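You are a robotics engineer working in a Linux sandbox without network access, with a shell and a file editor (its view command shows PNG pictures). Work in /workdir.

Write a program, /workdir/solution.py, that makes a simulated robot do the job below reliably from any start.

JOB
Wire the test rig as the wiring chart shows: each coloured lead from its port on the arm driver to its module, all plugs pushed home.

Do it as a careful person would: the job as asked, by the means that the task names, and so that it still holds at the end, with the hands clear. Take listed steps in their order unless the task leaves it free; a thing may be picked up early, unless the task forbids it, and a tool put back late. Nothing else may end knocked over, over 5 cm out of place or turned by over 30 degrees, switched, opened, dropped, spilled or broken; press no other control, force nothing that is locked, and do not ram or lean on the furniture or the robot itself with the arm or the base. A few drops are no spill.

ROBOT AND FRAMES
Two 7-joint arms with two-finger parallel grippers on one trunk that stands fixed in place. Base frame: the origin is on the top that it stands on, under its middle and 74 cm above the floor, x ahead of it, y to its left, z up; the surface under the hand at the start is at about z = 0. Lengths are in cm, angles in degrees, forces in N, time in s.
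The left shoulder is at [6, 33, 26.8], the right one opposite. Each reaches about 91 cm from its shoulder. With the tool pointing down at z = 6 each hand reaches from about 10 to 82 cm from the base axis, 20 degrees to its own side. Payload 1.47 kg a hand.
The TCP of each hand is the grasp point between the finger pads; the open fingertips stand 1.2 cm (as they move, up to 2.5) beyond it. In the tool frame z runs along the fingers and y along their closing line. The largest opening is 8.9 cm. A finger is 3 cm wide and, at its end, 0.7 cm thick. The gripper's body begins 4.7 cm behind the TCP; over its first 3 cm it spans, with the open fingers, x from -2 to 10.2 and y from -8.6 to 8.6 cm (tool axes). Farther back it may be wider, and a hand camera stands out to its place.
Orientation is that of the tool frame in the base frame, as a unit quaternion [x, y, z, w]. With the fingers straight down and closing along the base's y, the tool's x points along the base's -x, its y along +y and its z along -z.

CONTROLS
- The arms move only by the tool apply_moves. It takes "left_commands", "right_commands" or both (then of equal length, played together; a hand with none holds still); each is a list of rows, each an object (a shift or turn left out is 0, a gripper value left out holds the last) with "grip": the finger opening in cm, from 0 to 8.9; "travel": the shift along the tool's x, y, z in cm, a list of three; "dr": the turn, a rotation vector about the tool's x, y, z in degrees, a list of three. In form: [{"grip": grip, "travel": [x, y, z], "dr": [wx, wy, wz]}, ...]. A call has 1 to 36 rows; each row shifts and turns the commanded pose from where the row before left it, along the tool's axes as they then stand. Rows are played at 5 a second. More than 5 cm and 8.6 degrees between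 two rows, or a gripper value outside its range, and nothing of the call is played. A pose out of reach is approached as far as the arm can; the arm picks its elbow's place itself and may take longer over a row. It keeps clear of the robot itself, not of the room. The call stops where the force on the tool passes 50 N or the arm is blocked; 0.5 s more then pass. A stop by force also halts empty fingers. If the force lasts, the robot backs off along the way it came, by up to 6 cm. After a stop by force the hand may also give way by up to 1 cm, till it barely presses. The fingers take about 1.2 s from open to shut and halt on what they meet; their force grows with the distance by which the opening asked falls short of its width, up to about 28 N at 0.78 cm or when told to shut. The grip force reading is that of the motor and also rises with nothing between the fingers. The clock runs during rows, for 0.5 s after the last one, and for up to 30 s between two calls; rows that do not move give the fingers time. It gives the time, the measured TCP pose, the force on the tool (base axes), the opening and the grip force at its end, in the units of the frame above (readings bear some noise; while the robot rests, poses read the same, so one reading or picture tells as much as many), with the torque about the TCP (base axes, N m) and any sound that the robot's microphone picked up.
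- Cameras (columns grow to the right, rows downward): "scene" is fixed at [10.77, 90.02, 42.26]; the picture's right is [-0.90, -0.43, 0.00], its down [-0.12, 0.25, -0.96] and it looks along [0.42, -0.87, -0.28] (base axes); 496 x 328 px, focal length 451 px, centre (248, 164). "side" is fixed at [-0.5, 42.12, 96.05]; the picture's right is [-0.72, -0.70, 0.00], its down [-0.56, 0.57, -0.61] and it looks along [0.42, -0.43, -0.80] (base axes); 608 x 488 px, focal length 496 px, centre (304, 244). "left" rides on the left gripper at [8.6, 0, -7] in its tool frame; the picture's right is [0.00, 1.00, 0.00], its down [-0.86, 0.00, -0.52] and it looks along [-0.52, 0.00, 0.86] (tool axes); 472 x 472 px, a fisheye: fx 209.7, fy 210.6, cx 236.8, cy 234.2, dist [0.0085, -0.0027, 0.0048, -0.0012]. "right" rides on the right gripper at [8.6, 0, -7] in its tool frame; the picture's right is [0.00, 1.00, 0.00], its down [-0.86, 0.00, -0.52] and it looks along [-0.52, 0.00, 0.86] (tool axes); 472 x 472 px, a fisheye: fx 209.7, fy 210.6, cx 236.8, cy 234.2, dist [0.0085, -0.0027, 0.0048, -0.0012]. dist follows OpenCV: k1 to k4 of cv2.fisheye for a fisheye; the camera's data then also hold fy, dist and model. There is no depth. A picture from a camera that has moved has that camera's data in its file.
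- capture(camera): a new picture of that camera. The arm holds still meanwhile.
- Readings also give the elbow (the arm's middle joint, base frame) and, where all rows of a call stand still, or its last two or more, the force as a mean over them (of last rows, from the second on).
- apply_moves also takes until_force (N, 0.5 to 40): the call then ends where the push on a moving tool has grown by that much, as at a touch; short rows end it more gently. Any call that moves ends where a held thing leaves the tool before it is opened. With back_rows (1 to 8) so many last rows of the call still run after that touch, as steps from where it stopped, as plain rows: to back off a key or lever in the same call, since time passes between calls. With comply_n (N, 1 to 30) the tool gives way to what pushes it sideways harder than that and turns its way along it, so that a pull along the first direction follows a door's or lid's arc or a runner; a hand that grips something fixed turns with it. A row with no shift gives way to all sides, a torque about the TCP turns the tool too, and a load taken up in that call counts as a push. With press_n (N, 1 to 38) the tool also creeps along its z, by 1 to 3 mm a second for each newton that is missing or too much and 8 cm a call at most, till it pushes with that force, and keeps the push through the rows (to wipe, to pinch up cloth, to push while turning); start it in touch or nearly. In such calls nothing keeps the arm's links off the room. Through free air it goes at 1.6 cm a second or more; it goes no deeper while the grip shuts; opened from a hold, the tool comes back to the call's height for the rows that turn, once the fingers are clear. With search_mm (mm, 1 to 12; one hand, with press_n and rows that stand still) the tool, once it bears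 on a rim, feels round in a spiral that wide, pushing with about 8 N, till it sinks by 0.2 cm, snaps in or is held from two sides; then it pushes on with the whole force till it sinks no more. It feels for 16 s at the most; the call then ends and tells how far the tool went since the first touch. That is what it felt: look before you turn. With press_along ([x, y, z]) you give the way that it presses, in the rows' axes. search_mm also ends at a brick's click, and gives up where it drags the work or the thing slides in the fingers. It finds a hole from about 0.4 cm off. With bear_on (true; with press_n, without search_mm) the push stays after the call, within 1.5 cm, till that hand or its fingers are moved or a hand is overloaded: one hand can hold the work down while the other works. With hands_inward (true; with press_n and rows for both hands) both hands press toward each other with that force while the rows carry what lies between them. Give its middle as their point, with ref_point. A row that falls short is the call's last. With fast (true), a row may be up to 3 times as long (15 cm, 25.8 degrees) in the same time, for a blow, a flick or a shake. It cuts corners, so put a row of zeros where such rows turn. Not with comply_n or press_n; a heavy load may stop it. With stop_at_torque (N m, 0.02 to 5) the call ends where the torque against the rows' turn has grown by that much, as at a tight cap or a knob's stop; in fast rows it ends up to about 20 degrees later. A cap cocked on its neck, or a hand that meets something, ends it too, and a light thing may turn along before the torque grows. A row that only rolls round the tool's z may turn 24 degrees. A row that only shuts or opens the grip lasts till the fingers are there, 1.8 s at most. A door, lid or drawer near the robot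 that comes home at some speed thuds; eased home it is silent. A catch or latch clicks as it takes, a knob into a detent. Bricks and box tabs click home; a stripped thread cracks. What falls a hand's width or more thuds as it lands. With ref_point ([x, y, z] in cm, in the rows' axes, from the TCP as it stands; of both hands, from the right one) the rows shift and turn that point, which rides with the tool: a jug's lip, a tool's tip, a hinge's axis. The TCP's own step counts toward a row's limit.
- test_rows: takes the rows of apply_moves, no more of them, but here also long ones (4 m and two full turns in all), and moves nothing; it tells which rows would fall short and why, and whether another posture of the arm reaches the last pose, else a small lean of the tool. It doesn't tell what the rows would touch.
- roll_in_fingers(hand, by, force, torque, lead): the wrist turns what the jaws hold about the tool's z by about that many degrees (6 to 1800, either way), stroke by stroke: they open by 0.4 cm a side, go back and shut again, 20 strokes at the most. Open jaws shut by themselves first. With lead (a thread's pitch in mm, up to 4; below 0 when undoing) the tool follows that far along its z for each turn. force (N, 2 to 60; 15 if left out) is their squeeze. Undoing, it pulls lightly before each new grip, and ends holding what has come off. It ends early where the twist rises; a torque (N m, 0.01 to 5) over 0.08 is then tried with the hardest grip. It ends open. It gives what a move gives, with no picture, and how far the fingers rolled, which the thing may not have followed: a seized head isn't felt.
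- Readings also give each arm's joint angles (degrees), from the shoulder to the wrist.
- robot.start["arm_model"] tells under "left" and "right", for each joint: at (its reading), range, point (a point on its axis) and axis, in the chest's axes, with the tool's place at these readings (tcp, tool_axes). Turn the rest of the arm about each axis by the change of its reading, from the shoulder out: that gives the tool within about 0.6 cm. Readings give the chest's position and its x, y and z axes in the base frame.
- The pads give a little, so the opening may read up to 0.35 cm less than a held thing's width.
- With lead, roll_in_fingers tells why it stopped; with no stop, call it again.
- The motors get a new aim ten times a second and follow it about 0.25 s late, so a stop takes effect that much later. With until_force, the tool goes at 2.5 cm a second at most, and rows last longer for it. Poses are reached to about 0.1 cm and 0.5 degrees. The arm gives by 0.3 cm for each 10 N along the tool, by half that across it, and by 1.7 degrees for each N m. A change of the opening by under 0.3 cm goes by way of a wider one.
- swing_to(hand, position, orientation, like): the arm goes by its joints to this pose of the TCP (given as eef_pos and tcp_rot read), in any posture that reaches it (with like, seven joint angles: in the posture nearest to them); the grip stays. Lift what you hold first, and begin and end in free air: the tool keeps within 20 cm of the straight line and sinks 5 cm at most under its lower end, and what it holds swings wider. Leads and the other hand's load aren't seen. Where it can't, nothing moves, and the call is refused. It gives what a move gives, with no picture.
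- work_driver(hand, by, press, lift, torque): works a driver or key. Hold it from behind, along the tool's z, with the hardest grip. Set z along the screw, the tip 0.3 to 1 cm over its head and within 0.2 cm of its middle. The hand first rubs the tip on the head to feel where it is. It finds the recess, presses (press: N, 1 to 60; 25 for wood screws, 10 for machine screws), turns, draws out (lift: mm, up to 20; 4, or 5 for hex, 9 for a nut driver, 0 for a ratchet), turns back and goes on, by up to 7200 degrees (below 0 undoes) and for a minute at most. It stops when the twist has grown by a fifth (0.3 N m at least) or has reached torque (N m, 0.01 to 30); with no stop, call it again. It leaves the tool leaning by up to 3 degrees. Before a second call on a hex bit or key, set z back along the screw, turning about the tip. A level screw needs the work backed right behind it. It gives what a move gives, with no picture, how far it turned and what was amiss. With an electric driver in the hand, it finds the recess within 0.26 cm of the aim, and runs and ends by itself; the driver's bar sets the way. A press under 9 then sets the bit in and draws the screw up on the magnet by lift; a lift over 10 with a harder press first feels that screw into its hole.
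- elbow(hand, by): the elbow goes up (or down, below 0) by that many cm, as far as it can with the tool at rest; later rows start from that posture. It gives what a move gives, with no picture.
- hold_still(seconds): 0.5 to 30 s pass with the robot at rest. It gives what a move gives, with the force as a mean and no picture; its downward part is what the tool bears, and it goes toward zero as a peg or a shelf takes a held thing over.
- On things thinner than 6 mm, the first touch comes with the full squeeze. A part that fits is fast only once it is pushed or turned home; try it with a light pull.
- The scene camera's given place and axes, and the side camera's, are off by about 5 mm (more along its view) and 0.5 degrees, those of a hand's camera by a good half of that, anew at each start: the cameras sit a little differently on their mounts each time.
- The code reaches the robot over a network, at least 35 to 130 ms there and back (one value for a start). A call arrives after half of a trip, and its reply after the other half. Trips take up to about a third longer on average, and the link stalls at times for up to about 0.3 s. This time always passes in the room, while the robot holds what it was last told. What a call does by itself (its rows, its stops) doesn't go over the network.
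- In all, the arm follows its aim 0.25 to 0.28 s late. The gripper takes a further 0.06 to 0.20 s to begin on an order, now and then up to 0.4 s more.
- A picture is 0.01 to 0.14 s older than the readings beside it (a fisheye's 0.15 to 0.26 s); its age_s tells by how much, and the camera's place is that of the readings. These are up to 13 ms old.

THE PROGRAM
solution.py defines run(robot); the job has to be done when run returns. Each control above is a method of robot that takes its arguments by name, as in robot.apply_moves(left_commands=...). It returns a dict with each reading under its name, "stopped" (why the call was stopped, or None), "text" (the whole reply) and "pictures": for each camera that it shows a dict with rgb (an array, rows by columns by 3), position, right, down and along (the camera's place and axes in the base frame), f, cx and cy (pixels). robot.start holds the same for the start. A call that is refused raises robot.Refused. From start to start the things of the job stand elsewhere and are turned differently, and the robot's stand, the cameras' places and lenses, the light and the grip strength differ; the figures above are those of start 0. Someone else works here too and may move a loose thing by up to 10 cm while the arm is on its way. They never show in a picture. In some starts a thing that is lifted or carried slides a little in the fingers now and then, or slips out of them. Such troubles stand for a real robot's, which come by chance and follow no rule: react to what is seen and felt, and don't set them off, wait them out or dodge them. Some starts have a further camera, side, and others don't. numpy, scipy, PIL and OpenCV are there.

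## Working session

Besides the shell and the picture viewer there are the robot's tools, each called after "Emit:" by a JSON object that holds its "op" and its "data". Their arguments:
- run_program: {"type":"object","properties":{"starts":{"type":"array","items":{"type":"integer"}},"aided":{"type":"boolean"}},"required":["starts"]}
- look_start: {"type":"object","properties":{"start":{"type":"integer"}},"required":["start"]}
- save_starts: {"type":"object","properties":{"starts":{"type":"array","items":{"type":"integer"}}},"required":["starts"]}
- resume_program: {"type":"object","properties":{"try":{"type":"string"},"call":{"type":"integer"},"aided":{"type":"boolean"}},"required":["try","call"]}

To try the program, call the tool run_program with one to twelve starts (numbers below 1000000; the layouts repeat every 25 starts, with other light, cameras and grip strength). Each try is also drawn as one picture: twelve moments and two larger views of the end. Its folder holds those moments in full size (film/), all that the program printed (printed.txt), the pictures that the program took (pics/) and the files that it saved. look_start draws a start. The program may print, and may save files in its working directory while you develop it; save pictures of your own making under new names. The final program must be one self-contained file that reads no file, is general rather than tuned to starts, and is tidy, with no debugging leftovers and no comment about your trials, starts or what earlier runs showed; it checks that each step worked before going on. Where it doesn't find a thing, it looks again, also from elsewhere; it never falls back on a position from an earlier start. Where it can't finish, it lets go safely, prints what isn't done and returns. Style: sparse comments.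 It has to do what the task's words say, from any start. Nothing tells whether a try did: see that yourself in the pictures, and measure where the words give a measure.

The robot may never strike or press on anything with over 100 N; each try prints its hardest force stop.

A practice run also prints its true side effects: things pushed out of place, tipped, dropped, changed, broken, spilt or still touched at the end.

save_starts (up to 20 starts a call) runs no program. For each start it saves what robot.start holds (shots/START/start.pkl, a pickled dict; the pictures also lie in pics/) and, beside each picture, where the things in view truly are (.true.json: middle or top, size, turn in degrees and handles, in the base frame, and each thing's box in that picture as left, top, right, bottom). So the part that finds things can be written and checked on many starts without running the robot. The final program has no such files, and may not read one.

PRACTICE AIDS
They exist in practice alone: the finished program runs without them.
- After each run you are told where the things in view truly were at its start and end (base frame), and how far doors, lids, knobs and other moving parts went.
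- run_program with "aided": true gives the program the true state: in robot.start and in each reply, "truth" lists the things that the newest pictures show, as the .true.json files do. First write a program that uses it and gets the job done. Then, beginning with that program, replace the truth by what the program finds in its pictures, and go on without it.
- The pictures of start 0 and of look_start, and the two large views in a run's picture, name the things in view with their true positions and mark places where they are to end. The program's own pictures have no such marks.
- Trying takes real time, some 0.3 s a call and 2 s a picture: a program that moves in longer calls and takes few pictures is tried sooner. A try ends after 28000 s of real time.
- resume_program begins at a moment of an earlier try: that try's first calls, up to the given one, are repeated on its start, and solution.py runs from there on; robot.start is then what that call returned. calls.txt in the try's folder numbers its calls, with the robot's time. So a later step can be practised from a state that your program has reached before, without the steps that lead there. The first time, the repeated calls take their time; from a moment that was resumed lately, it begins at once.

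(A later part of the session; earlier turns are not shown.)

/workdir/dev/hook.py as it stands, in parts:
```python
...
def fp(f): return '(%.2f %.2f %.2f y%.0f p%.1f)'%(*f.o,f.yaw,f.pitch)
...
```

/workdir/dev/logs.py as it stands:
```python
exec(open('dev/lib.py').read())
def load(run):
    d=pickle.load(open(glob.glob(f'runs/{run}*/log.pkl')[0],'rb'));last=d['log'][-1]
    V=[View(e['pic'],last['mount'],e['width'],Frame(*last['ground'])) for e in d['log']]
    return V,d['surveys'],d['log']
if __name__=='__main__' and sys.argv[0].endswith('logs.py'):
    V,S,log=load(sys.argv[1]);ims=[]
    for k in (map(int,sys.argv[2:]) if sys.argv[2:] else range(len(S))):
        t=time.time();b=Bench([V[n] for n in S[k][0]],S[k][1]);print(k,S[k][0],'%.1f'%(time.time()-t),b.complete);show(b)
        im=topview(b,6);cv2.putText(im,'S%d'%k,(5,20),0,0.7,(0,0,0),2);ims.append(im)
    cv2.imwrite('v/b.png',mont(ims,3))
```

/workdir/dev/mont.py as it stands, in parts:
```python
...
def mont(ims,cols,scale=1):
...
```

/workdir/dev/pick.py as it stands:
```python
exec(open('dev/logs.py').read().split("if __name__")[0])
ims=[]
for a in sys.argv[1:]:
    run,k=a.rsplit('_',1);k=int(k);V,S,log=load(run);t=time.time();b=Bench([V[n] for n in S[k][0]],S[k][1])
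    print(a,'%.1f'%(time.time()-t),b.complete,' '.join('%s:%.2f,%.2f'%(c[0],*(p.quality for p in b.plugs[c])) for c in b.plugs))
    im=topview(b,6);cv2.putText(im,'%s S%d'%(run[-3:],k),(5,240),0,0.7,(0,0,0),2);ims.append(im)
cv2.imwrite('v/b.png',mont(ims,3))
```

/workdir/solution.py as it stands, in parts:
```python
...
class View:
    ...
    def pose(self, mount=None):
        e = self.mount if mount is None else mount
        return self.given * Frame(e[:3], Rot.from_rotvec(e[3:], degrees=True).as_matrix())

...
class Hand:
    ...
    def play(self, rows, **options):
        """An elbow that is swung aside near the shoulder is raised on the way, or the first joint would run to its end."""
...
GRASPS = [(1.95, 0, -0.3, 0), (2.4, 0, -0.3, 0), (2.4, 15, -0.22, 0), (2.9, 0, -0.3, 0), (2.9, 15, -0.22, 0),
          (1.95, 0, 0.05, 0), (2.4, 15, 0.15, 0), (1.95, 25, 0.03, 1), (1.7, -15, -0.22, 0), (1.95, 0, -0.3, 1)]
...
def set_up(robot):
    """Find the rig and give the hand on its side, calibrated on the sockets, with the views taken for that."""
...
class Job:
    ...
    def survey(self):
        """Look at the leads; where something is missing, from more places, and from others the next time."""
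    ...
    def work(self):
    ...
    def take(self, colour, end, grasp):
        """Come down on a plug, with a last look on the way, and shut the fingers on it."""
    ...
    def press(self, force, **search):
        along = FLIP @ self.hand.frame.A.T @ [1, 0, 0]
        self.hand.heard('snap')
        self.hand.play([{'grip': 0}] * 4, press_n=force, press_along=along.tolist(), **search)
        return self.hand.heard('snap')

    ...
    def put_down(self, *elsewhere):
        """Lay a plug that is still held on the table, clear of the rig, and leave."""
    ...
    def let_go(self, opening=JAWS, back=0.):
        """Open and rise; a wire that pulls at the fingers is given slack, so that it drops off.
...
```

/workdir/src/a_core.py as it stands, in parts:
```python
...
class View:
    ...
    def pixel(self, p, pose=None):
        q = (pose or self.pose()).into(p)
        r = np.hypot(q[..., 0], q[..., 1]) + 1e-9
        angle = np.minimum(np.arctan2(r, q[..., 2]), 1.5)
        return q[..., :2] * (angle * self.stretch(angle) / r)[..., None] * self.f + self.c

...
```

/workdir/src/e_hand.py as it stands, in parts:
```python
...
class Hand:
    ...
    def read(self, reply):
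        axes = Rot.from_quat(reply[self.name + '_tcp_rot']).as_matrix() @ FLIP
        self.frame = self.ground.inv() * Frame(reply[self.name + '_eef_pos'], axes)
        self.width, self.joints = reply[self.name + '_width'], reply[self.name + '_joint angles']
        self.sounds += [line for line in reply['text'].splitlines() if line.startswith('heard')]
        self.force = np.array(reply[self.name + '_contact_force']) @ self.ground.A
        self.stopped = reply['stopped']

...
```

```bash
cd /workdir && grep -n -E "__init__|green|blue|push_home|pop" runs/030_start495/log.txt | sed -n '16,60p' | cut -c1-200; python3 dev/pick.py 030_start495_6 030_start495_7 030_start495_8 030_start495_9 030_start495_10 030_start495_13 030_start487_3 030_start487_5 030_start487_13 030_start487_17 030_start493_8 030_start496_9
```

```text
70: 605/286.9 __init__ S4 True
73:        green None (-7.91 22.49 0.82 y61 p0.3) q0.91 | None (-13.98 22.74 0.79 y45 p0.1) q0.89 L=38.2
74:        blue  1 (0.03 15.50 4.00 y0 p0.0) q0.90 | 5 (0.07 -6.90 4.00 y0 p0.0) q0.86 L=38.8
85: 669/328.6 carry_out ===== ('green', 1, 4) True
86: 701/344.9 __init__ S5 True
89:        green 4 (0.07 -2.30 4.00 y0 p0.0) q0.89 | None (-7.13 20.81 0.84 y66 p0.1) q0.91 L=29.9
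90:        blue  1 (0.06 15.50 4.00 y0 p0.0) q0.92 | 5 (0.05 -6.90 4.00 y0 p0.0) q0.87 L=38.8
101: 784/392.2 carry_out ===== ('green', 0, 7) True
102: 809/407.9 __init__ S6 True
105:        green 4 (0.08 -2.30 4.00 y0 p0.0) q0.90 | 7 (0.03 -24.50 4.00 y0 p0.0) q0.87 L=27.1
106:        blue  1 (0.06 15.50 4.00 y0 p0.0) q0.91 | 5 (0.09 -6.90 4.00 y0 p0.0) q0.89 L=38.4
116: 911/459.5 __init__ S7 True
119:        green 4 (0.06 -2.30 4.00 y0 p0.0) q0.85 | 7 (-0.41 -24.50 4.00 y0 p0.0) q0.79 L=32.7
120:        blue  1 (0.06 15.50 4.00 y0 p0.0) q0.90 | 5 (-0.14 -6.90 4.00 y0 p0.0) q0.87 L=32.9
125: 933/478.4       # left ['LOAD work/push_home/press'] (-2.40 -24.18 6.15 y-5 p-0.9) [  40.   40.   20.   91.  -16.   53. -120.] [-15.1, 9.8, 4.9] 1.63
127: 936/481.5 push_home True hand (-2.34 -24.31 12.10 y-6 p0.2) [  38   34   22   91  -14   57 -121] w=2.39 
130: 949/491.2       # left ['LOAD work/push_home/press'] (-2.08 -6.85 6.28 y1 p-1.3) [  23.   18.   21.  125.   -9.   40. -129.] [-20.3, 6.7, 10.9] 1.58
132: 952/494.0 push_home True hand (-2.13 -6.90 12.44 y1 p-0.0) [  20    9   24  125   -4   46 -132] w=2.39 
142:1052/541.2 __init__ S8 True
145:        green 4 (0.04 -2.30 4.00 y0 p0.0) q0.90 | 7 (-0.30 -24.50 4.00 y0 p0.0) q0.73 L=36.3
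146:        blue  1 (0.04 15.50 4.00 y0 p0.0) q0.90 | 5 (-0.14 -6.90 4.00 y0 p0.0) q0.89 L=38.7
154:1098/567.1       # left ['heard: pop'] (-13.33 -20.14 16.78 y38 p9.1) [ 47.  15.  22. 109. -16.  61. -65.] [0.0, -0.3, -0.4] 8.9
155:1120/579.5 __init__ S9 True
158:        green 7 (-0.31 -24.50 4.00 y0 p0.0) q0.80 | None (-1.73 1.88 0.85 y20 p-9.0) q0.91 L=35.9
159:        blue  5 (-0.13 -6.90 4.00 y0 p0.0) q0.90 | 1 (0.06 15.50 4.00 y0 p0.0) q0.89 L=38.2
170:1163/612.7 carry_out ===== ('green', 1, 4) True
172:1187/630.6 __init__ S10 True
175:        green 4 (0.08 -2.30 4.00 y0 p0.0) q0.85 | 7 (-0.29 -24.50 4.00 y0 p0.0) q0.78 L=36.2
176:        blue  5 (-0.12 -6.90 4.00 y0 p0.0) q0.89 | 1 (0.07 15.50 4.00 y0 p0.0) q0.88 L=38.7
184:1262/679.0 __init__ S11 True
187:        green 7 (-0.31 -24.50 4.00 y0 p0.0) q0.87 | 4 (0.02 -2.30 4.00 y0 p0.0) q0.86 L=36.3
188:        blue  5 (-0.13 -6.90 4.00 y0 p0.0) q0.88 | 1 (0.06 15.50 4.00 y0 p0.0) q0.85 L=38.9
201:1336/737.5 __init__ S12 True
204:        green 4 (0.06 -2.30 4.00 y0 p0.0) q0.88 | 7 (-0.32 -24.50 4.00 y0 p0.0) q0.86 L=36.5
205:        blue  5 (-0.12 -6.90 4.00 y0 p0.0) q0.90 | 1 (0.07 15.50 4.00 y0 p0.0) q0.87 L=38.1
218:1430/813.9 __init__ S13 True
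221:        green 4 (0.03 -2.30 4.00 y0 p0.0) q0.88 | 7 (-0.33 -24.50 4.00 y0 p0.0) q0.85 L=36.1
222:        blue  5 (-0.13 -6.90 4.00 y0 p0.0) q0.90 | 1 (0.08 15.50 4.00 y0 p0.0) q0.87 L=38.4
030_start495_6 6.3 True r:0.89,0.86 y:0.90,0.90 g:0.90,0.87 b:0.91,0.89
030_start495_7 7.3 True r:0.93,0.85 y:0.91,0.90 g:0.85,0.79 b:0.90,0.87
030_start495_8 5.5 True r:0.93,0.88 y:0.91,0.90 g:0.90,0.73 b:0.90,0.89
030_start495_9 5.4 True r:0.93,0.87 y:0.91,0.89 g:0.80,0.91 b:0.90,0.89
030_start495_10 5.4 True r:0.91,0.87 y:0.90,0.89 g:0.85,0.78 b:0.89,0.88
030_start495_13 5.4 True r:0.89,0.87 y:0.91,0.90 g:0.88,0.85 b:0.90,0.87
030_start487_3 4.9 True r:0.91,0.89 y:0.90,0.88 g:0.88,0.87 b:0.88,0.88
030_start487_5 8.9 False r:0.91,0.89 y:0.88,0.87 g:0.83,0.00 b:0.88,0.87
030_start487_13 8.0 False r:0.84,0.91 y:0.87,0.86 g:0.84,0.00 b:0.89,0.86
030_start487_17 5.5 True r:0.90,0.87 y:0.87,0.86 g:0.87,0.87 b:0.91,0.86
030_start493_8 6.4 False r:0.87,0.90 y:0.86,0.81 g:0.85,0.00 b:0.91,0.81
030_start496_9 6.0 True r:0.86,0.84 y:0.88,0.81 g:0.92,0.90 b:0.94,0.90
```

View /workdir/v/b.png

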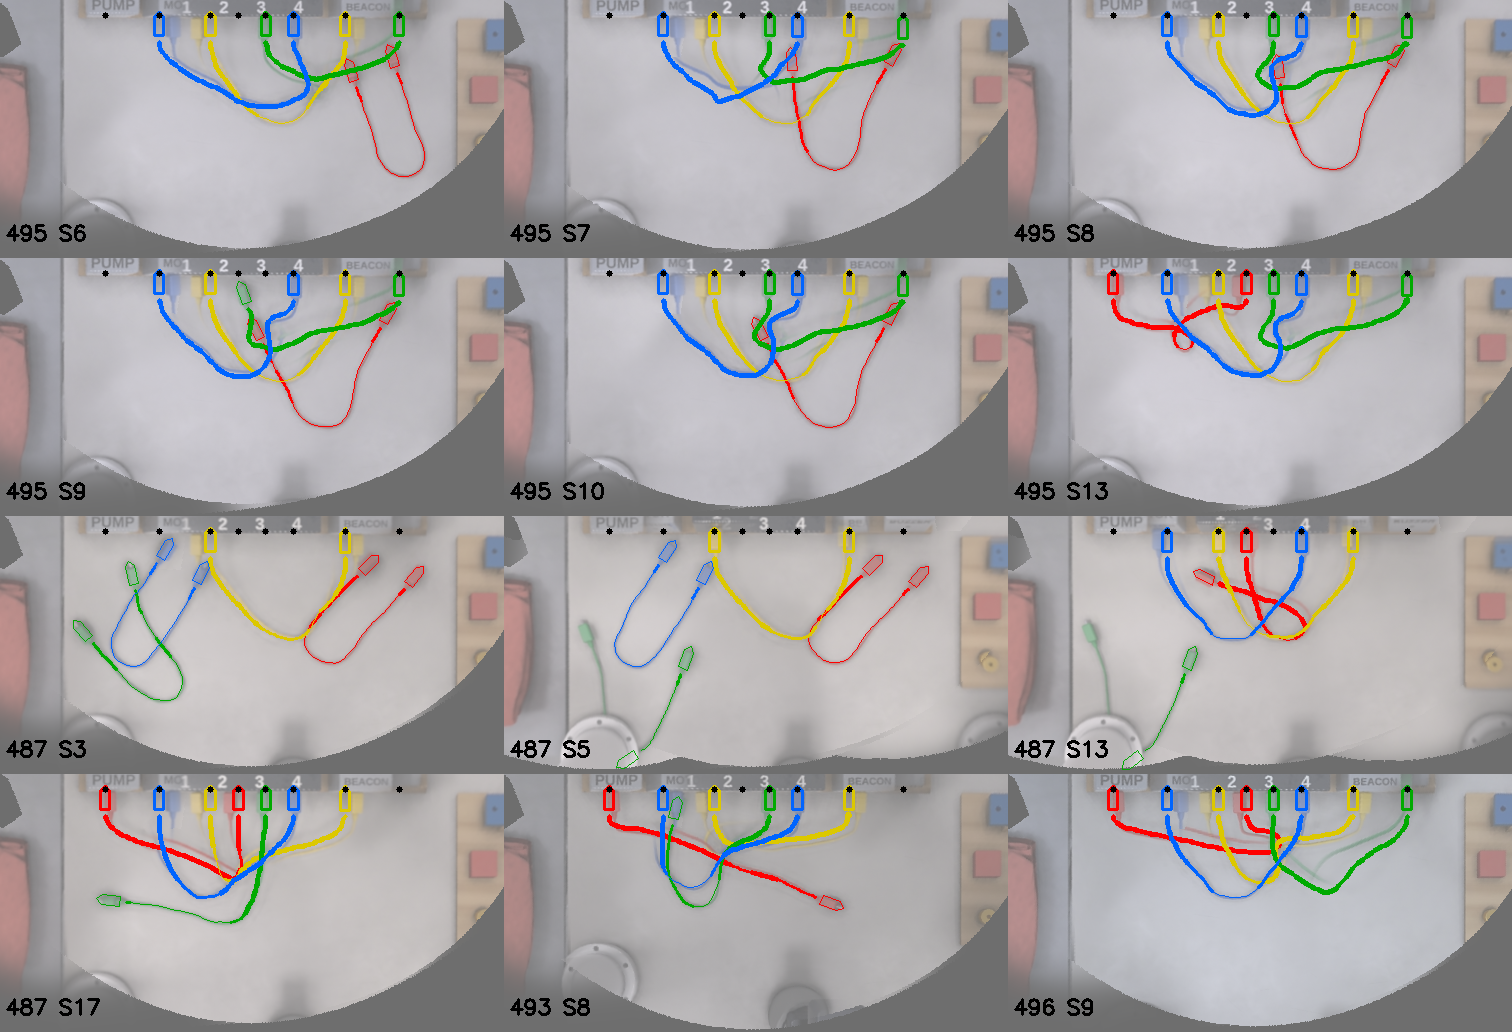

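```bash
cd /workdir && cat > /tmp/q.py <<'E'
import sys
sys.argv=['x']
exec(open('dev/logs.py').read())
V,S,log=load('030_start495')
ims=[]
for k in (7,13):
  for n in S[k][0][:4]:
    v=V[n]
    c=v.pixel([-6,-10,3]).astype(int)
    x=np.clip(c[0]-130,0,472-260);y=np.clip(c[1]-130,0,472-260)
    ims.append(cv2.resize(v.rgb[y:y+260,x:x+260,::-1],None,fx=2,fy=2,interpolation=cv2.INTER_CUBIC))
cv2.imwrite('v/t.png',mont([ims[i] for i in (0,1,2,4,5,6,7,3)][:9],3))
E
python3 /tmp/q.py; tail -3 runs/030_start495/calls.txt; grep -n -i -E "50|force on" runs/030_start496/log.txt | grep -i -E "passed|over|50 N" | head; grep -c . runs/030_start496/log.txt; grep "#  *left\|# left\|# right" runs/030_start496/log.txt | cut -c1-330 | head -30
```

```text
428 813.9 s hold_still
429 813.9 s capture
430 821.8 s apply_moves
111: 904/452.3       # left ['the left tool went since the first touch: [1.07, 0.02, -0.2]', 'heard: snap', 'stopped in row 4 (left hand): the force on the tool passed its limit at 50 N (the readings are from after the stop); cp is now the'] (-2.00 24.47 6.19 y1 p12.3) [  81.   -6.  -90.  154.  -15.   14. -175.] [-5.1, 0.4, 0.6] 1.61
153
 263/103.5       # left ['the left tool went since the first touch: [0.65, 0.01, 0.09]', 'heard: snap', 'stopped in row 4 (left hand): it sank and bears again, or is held from two sides; cp is now the measured one'] (-1.85 -15.55 6.16 y-0 p-2.5) [  31.   28.   12.  109.   -6.   46. -134.] [-1.7, 0.2, 0.9] 1.6
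 350/157.8       # left ['the left tool went since the first touch: [0.64, 0.08, 0.07]', 'heard: snap', 'stopped in row 4 (left hand): it sank and bears again, or is held from two sides; cp is now the measured one'] (-1.77 15.53 6.21 y-0 p-2.5) [   6.    6.    1.  141.    4.   36. -176.] [-2.0, 0.6, -0.1] 1.58
 459/215.4       # left ['the left tool went since the first touch: [0.66, -0.05, 0.06]', 'heard: snap', 'stopped in row 4 (left hand): it sank and bears again, or is held from two sides; cp is now the measured one'] (-1.71 6.79 6.22 y0 p-2.1) [  17.    9.    2.  136.   -2.   37. -159.] [-2.0, 0.6, 1.1] 1.61
 553/267.2       # left ['the left tool went since the first touch: [0.68, -0.03, 0.07]', 'heard: snap', 'stopped in row 4 (left hand): it sank and bears again, or is held from two sides; cp is now the measured one'] (-1.78 -6.96 6.25 y-0 p-2.4) [  32.   19.    3.  122.   -0.   42. -145.] [-1.5, -0.4, 0.4] 1.58
 668/323.9       # left ['the left tool went since the first touch: [0.69, -0.02, 0.12]', 'heard: snap', 'stopped in row 4 (left hand): it sank and bears again, or is held from two sides; cp is now the measured one'] (-1.91 2.28 6.34 y-0 p-3.4) [ -36.   24.   61.  131.  -29.   44. -134.] [-0.4, -0.1, 0.7] 1.6
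 904/452.3       # left ['the left tool went since the first touch: [1.07, 0.02, -0.2]', 'heard: snap', 'stopped in row 4 (left hand): the force on the tool passed its limit at 50 N (the readings are from after the stop); cp is now the'] (-2.00 24.47 6.19 y1 p12.3) [  81.   -6.  -90.  154.  -15.   14. -175.] [-5.1, 0.4, 0.6] 1.6
 994/519.4       # left ['the left tool went since the first touch: [0.74, 0.0, 0.07]', 'heard: snap', 'stopped in row 4 (left hand): it sank and bears again, or is held from two sides; cp is now the measured one'] (-2.24 -2.34 6.21 y-0 p-2.5) [  52.   15.  -22.  129.   11.   40. -158.] [-1.3, 0.6, -0.7] 1.62
1092/587.7       # left ['the left tool went since the first touch: [0.77, -0.06, 0.16]', 'heard: snap', 'stopped in row 4 (left hand): it sank and bears again, or is held from two sides; cp is now the measured one'] (-1.65 -24.57 6.26 y-0 p-3.7) [  43.   40.    7.   88.   -3.   56. -130.] [-0.8, -0.2, 0.6] 1.6
```

View /workdir/v/t.png

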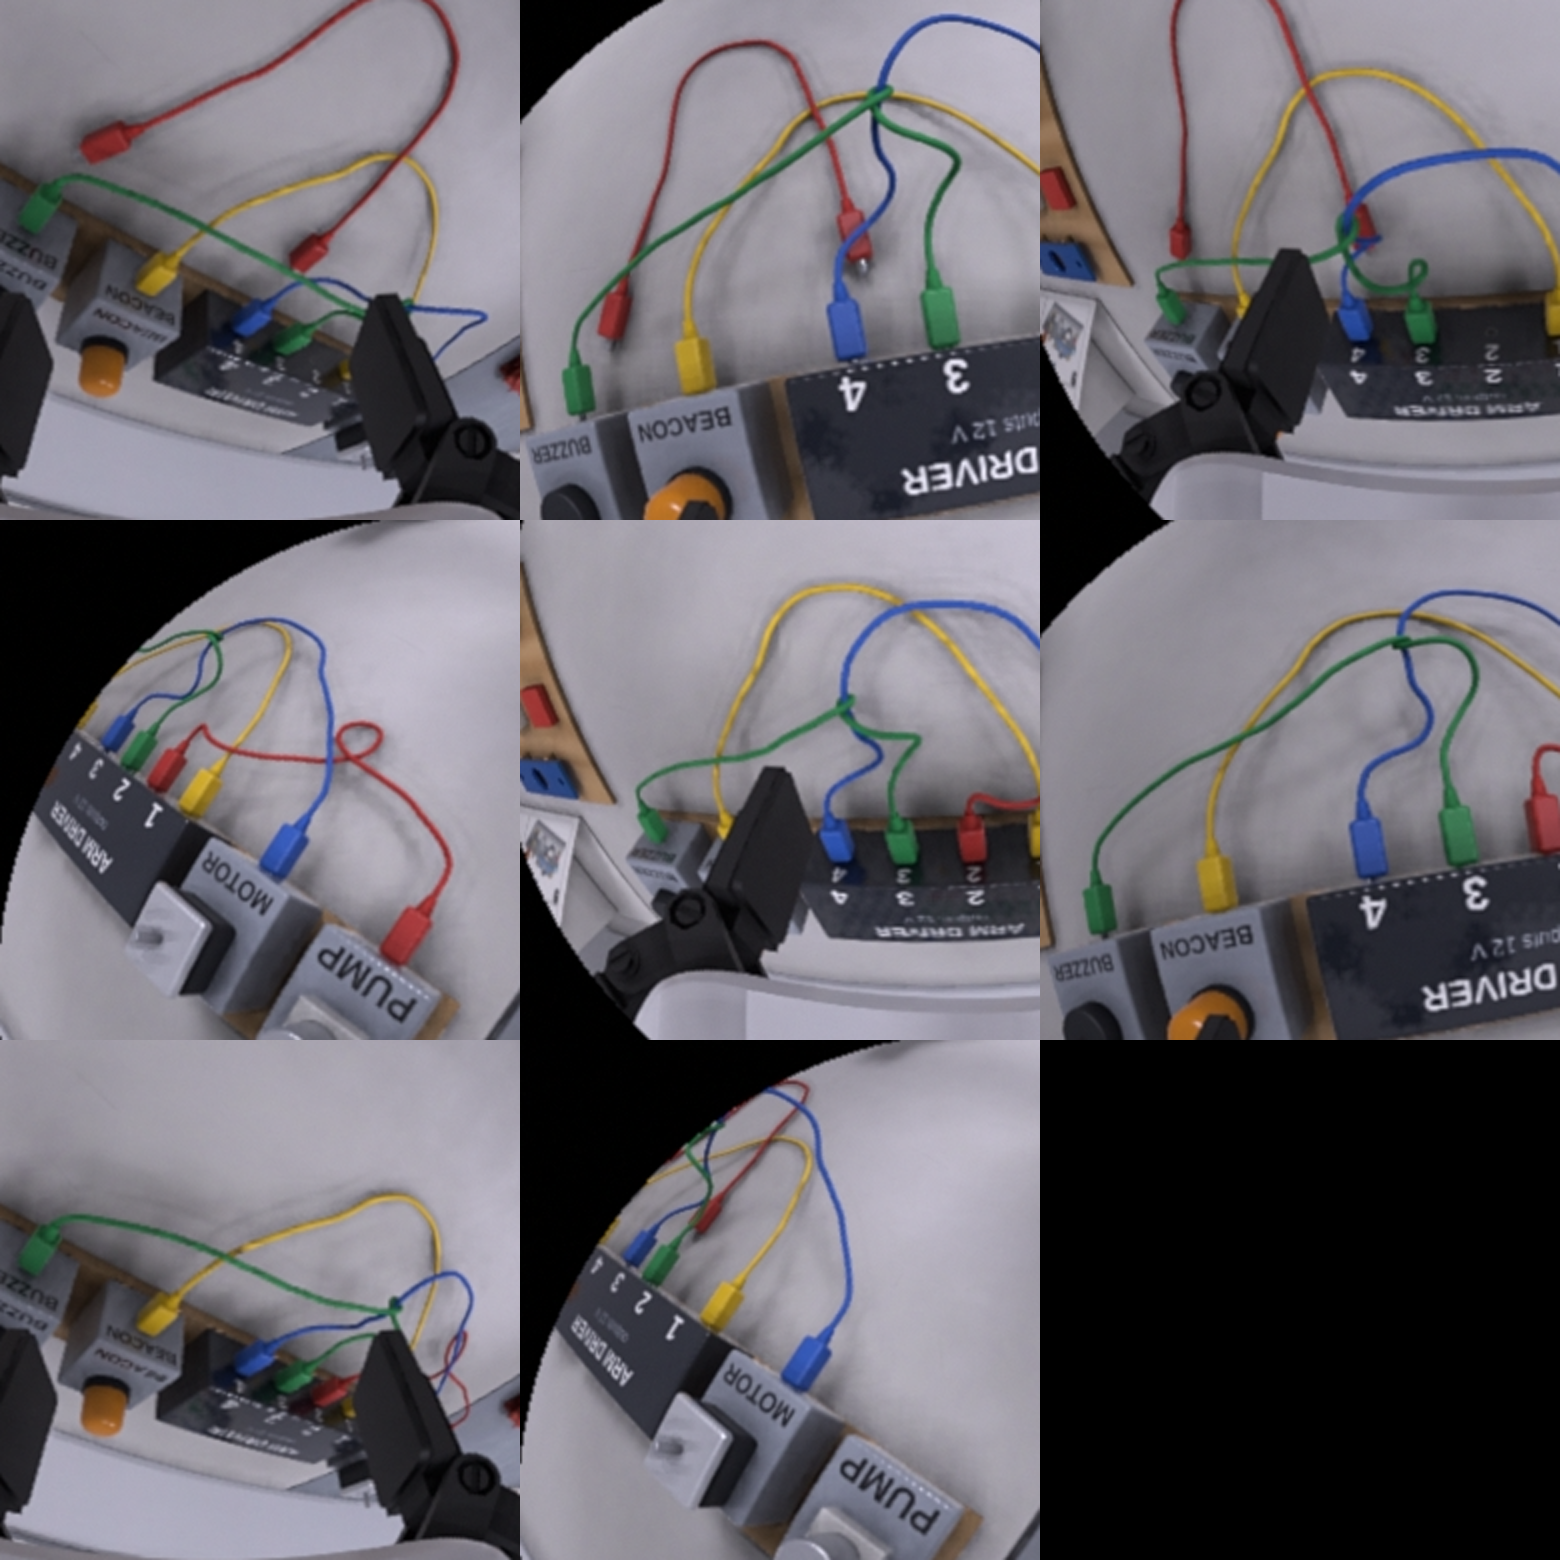

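```bash
cd /workdir && cat > dev/x3.py <<'E'

def _run(robot):
    global MOVES
    hand,views=set_up(robot);job=Job(hand,{'yellow': (2, 6), 'red': (3, 0), 'green': (4, 7), 'blue': (5, 1)})
    MOVES=1;job.work()
    (s,c),=job.seated.items()
    def depth(tag):
        job.survey()
        e=[p.socket for p in job.leads[c].plugs].index(s)
        print(tag,'depth %.2f'%job.leads[c].plugs[e].pose.o[0],hand.sounds);hand.sounds=[]
        return e
    def state(tag):
        r=robot.hold_still(seconds=0.6);hand.read(r)
        print('   ',tag,fp(hand.frame*job.held),r['left_mean force'],hand.width,hand.sounds);hand.sounds=[]
    e=depth('seated')
    def pull(by,n=40):
        job.take(c,e,GRASPS[0]);x0=hand.frame.o[0];state('taken')
        for k in range(n):
            hand.play([{'travel':[0.07,0,0]}]);state('pull')
            if hand.frame.o[0]<x0-by: break
    pull(0.4);job.let_go();depth('pulled 0.4')
    for f,o in ((20,{}),(30,{}),(24,dict(search_mm=4))):
        job.take(c,e,GRASPS[0]);state('taken');print('snap',job.press(f,**o),hand.force,fp(hand.frame*job.held));state('pressed');job.let_go(back=0.9);depth('pressed %s %s'%(f,o))
    pull(1.2)
    job.put_down()
E
cat src/[a-y]_*.py dev/hook.py dev/x3.py > solution.py; python3 -c "NOLOG=1;exec(open('solution.py').read())"
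```

```text
(no output)
```

Emit:
{"op": "run_program", "data": {"starts": [0], "aided": true}}

```text
start 0: the program ran to its end; ended at 100 s after 43 calls; force stops 0; side effects: none; picture: runs/031_start0/film.png
truly, at the start (base frame, cm): yellow lead middle [27.9, 1.3, 0.3]; yellow plug middle [39.4, 6.4, 0.8], turned -91.0 degrees; yellow plug middle [39.3, -0.8, 0.8], turned -91.0 degrees; red lead middle [24.7, -13.3, 0.3]; red plug middle [36.9, -14.1, 0.8], turned -111.0 degrees; red plug middle [34.3, -20.8, 0.8], turned -111.0 degrees; green lead middle [26.2, 22.0, 0.3]; green plug middle [36.6, 28.3, 0.8], turned -76.0 degrees; green plug middle [38.3, 21.3, 0.8], turned -76.0 degrees; blue lead middle [20.3, 9.7, 0.3]; blue plug middle [31.9, 13.6, 0.8], turned -88.0 degrees; blue plug middle [32.1, 6.4, 0.8], turned -88.0 degrees; folded red t-shirt middle [24.0, 53.8, 3.1], turned -89.0 degrees; folded red t-shirt middle [24.3, 54.2, 1.0], turned -91.0 degrees
truly, at the end (base frame, cm): yellow lead middle [27.9, 1.3, 0.3]; yellow plug middle [39.4, 6.4, 0.8], turned -91.0 degrees; yellow plug middle [39.3, -0.8, 0.8], turned -91.0 degrees; red lead middle [24.7, -13.3, 0.3]; red plug middle [36.9, -14.1, 0.8], turned -111.0 degrees; red plug middle [34.3, -20.8, 0.8], turned -111.0 degrees; green lead middle [26.2, 22.0, 0.3]; green plug middle [36.6, 28.3, 0.8], turned -76.0 degrees; green plug middle [38.3, 21.3, 0.8], turned -76.0 degrees; blue lead middle [20.4, 17.6, 0.3]; blue plug middle [26.3, 34.6, 0.8], turned -34.0 degrees; blue plug middle [32.1, 6.4, 0.8], turned -88.0 degrees; folded red t-shirt middle [24.0, 53.8, 3.1], turned -89.0 degrees; folded red t-shirt middle [24.3, 54.2, 1.0], turned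 -91.0 degrees; relay middle [30.0, -44.0, 2.4], turned -90.0 degrees; vacuum pump middle [30.0, -37.8, 3.8], turned -90.0 degrees
Traceback (most recent call last):
  File "solution.py", line 1507, in run
    try: _run(robot)
         ~~~~^^^^^^^
  File "solution.py", line 1516, in _run
    (s,c),=job.seated.items()
    ^^^^^^
ValueError: not enough values to unpack (expected 1, got 0)
```

```bash
cd /workdir; ls; cat mk.sh; cat dev/x3.py; wc -l src/*; ls runs 2>/dev/null | tail -5
```

```text
dev
mk.sh
pics
runs
shots
solution.py
src
src_old
src_old2
src_old3
src_old4
src_old5
src_old6
start0
v
#!/bin/bash
cd /workdir
if [ "$1" = final ]; then cat src/[a-y]_*.py > solution.py; else cat src/[a-y]_*.py dev/hook.py > solution.py; fi
python3 -c "NOLOG=1;exec(open('solution.py').read())" && wc -l solution.py

def _run(robot):
    global MOVES
    hand,views=set_up(robot);job=Job(hand,{'yellow': (2, 6), 'red': (3, 0), 'green': (4, 7), 'blue': (5, 1)})
    MOVES=1;job.work()
    (s,c),=job.seated.items()
    def depth(tag):
        job.survey()
        e=[p.socket for p in job.leads[c].plugs].index(s)
        print(tag,'depth %.2f'%job.leads[c].plugs[e].pose.o[0],hand.sounds);hand.sounds=[]
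        return e
    def state(tag):
        r=robot.hold_still(seconds=0.6);hand.read(r)
        print('   ',tag,fp(hand.frame*job.held),r['left_mean force'],hand.width,hand.sounds);hand.sounds=[]
    e=depth('seated')
    def pull(by,n=40):
        job.take(c,e,GRASPS[0]);x0=hand.frame.o[0];state('taken')
        for k in range(n):
            hand.play([{'travel':[0.07,0,0]}]);state('pull')
            if hand.frame.o[0]<x0-by: break
    pull(0.4);job.let_go();depth('pulled 0.4')
    for f,o in ((20,{}),(30,{}),(24,dict(search_mm=4))):
        job.take(c,e,GRASPS[0]);state('taken');print('snap',job.press(f,**o),hand.force,fp(hand.frame*job.held));state('pressed');job.let_go(back=0.9);depth('pressed %s %s'%(f,o))
    pull(1.2)
    job.put_down()
  170 src/a_core.py
   86 src/b_rig.py
   68 src/b_zchart.py
   91 src/c_plug.py
  219 src/d_bench.py
  129 src/e_hand.py
   87 src/f_grasp.py
  215 src/g_plan.py
  382 src/h_job.py
 1447 total
030_start496
030_start497
030_start499
030_start506
031_start0
```

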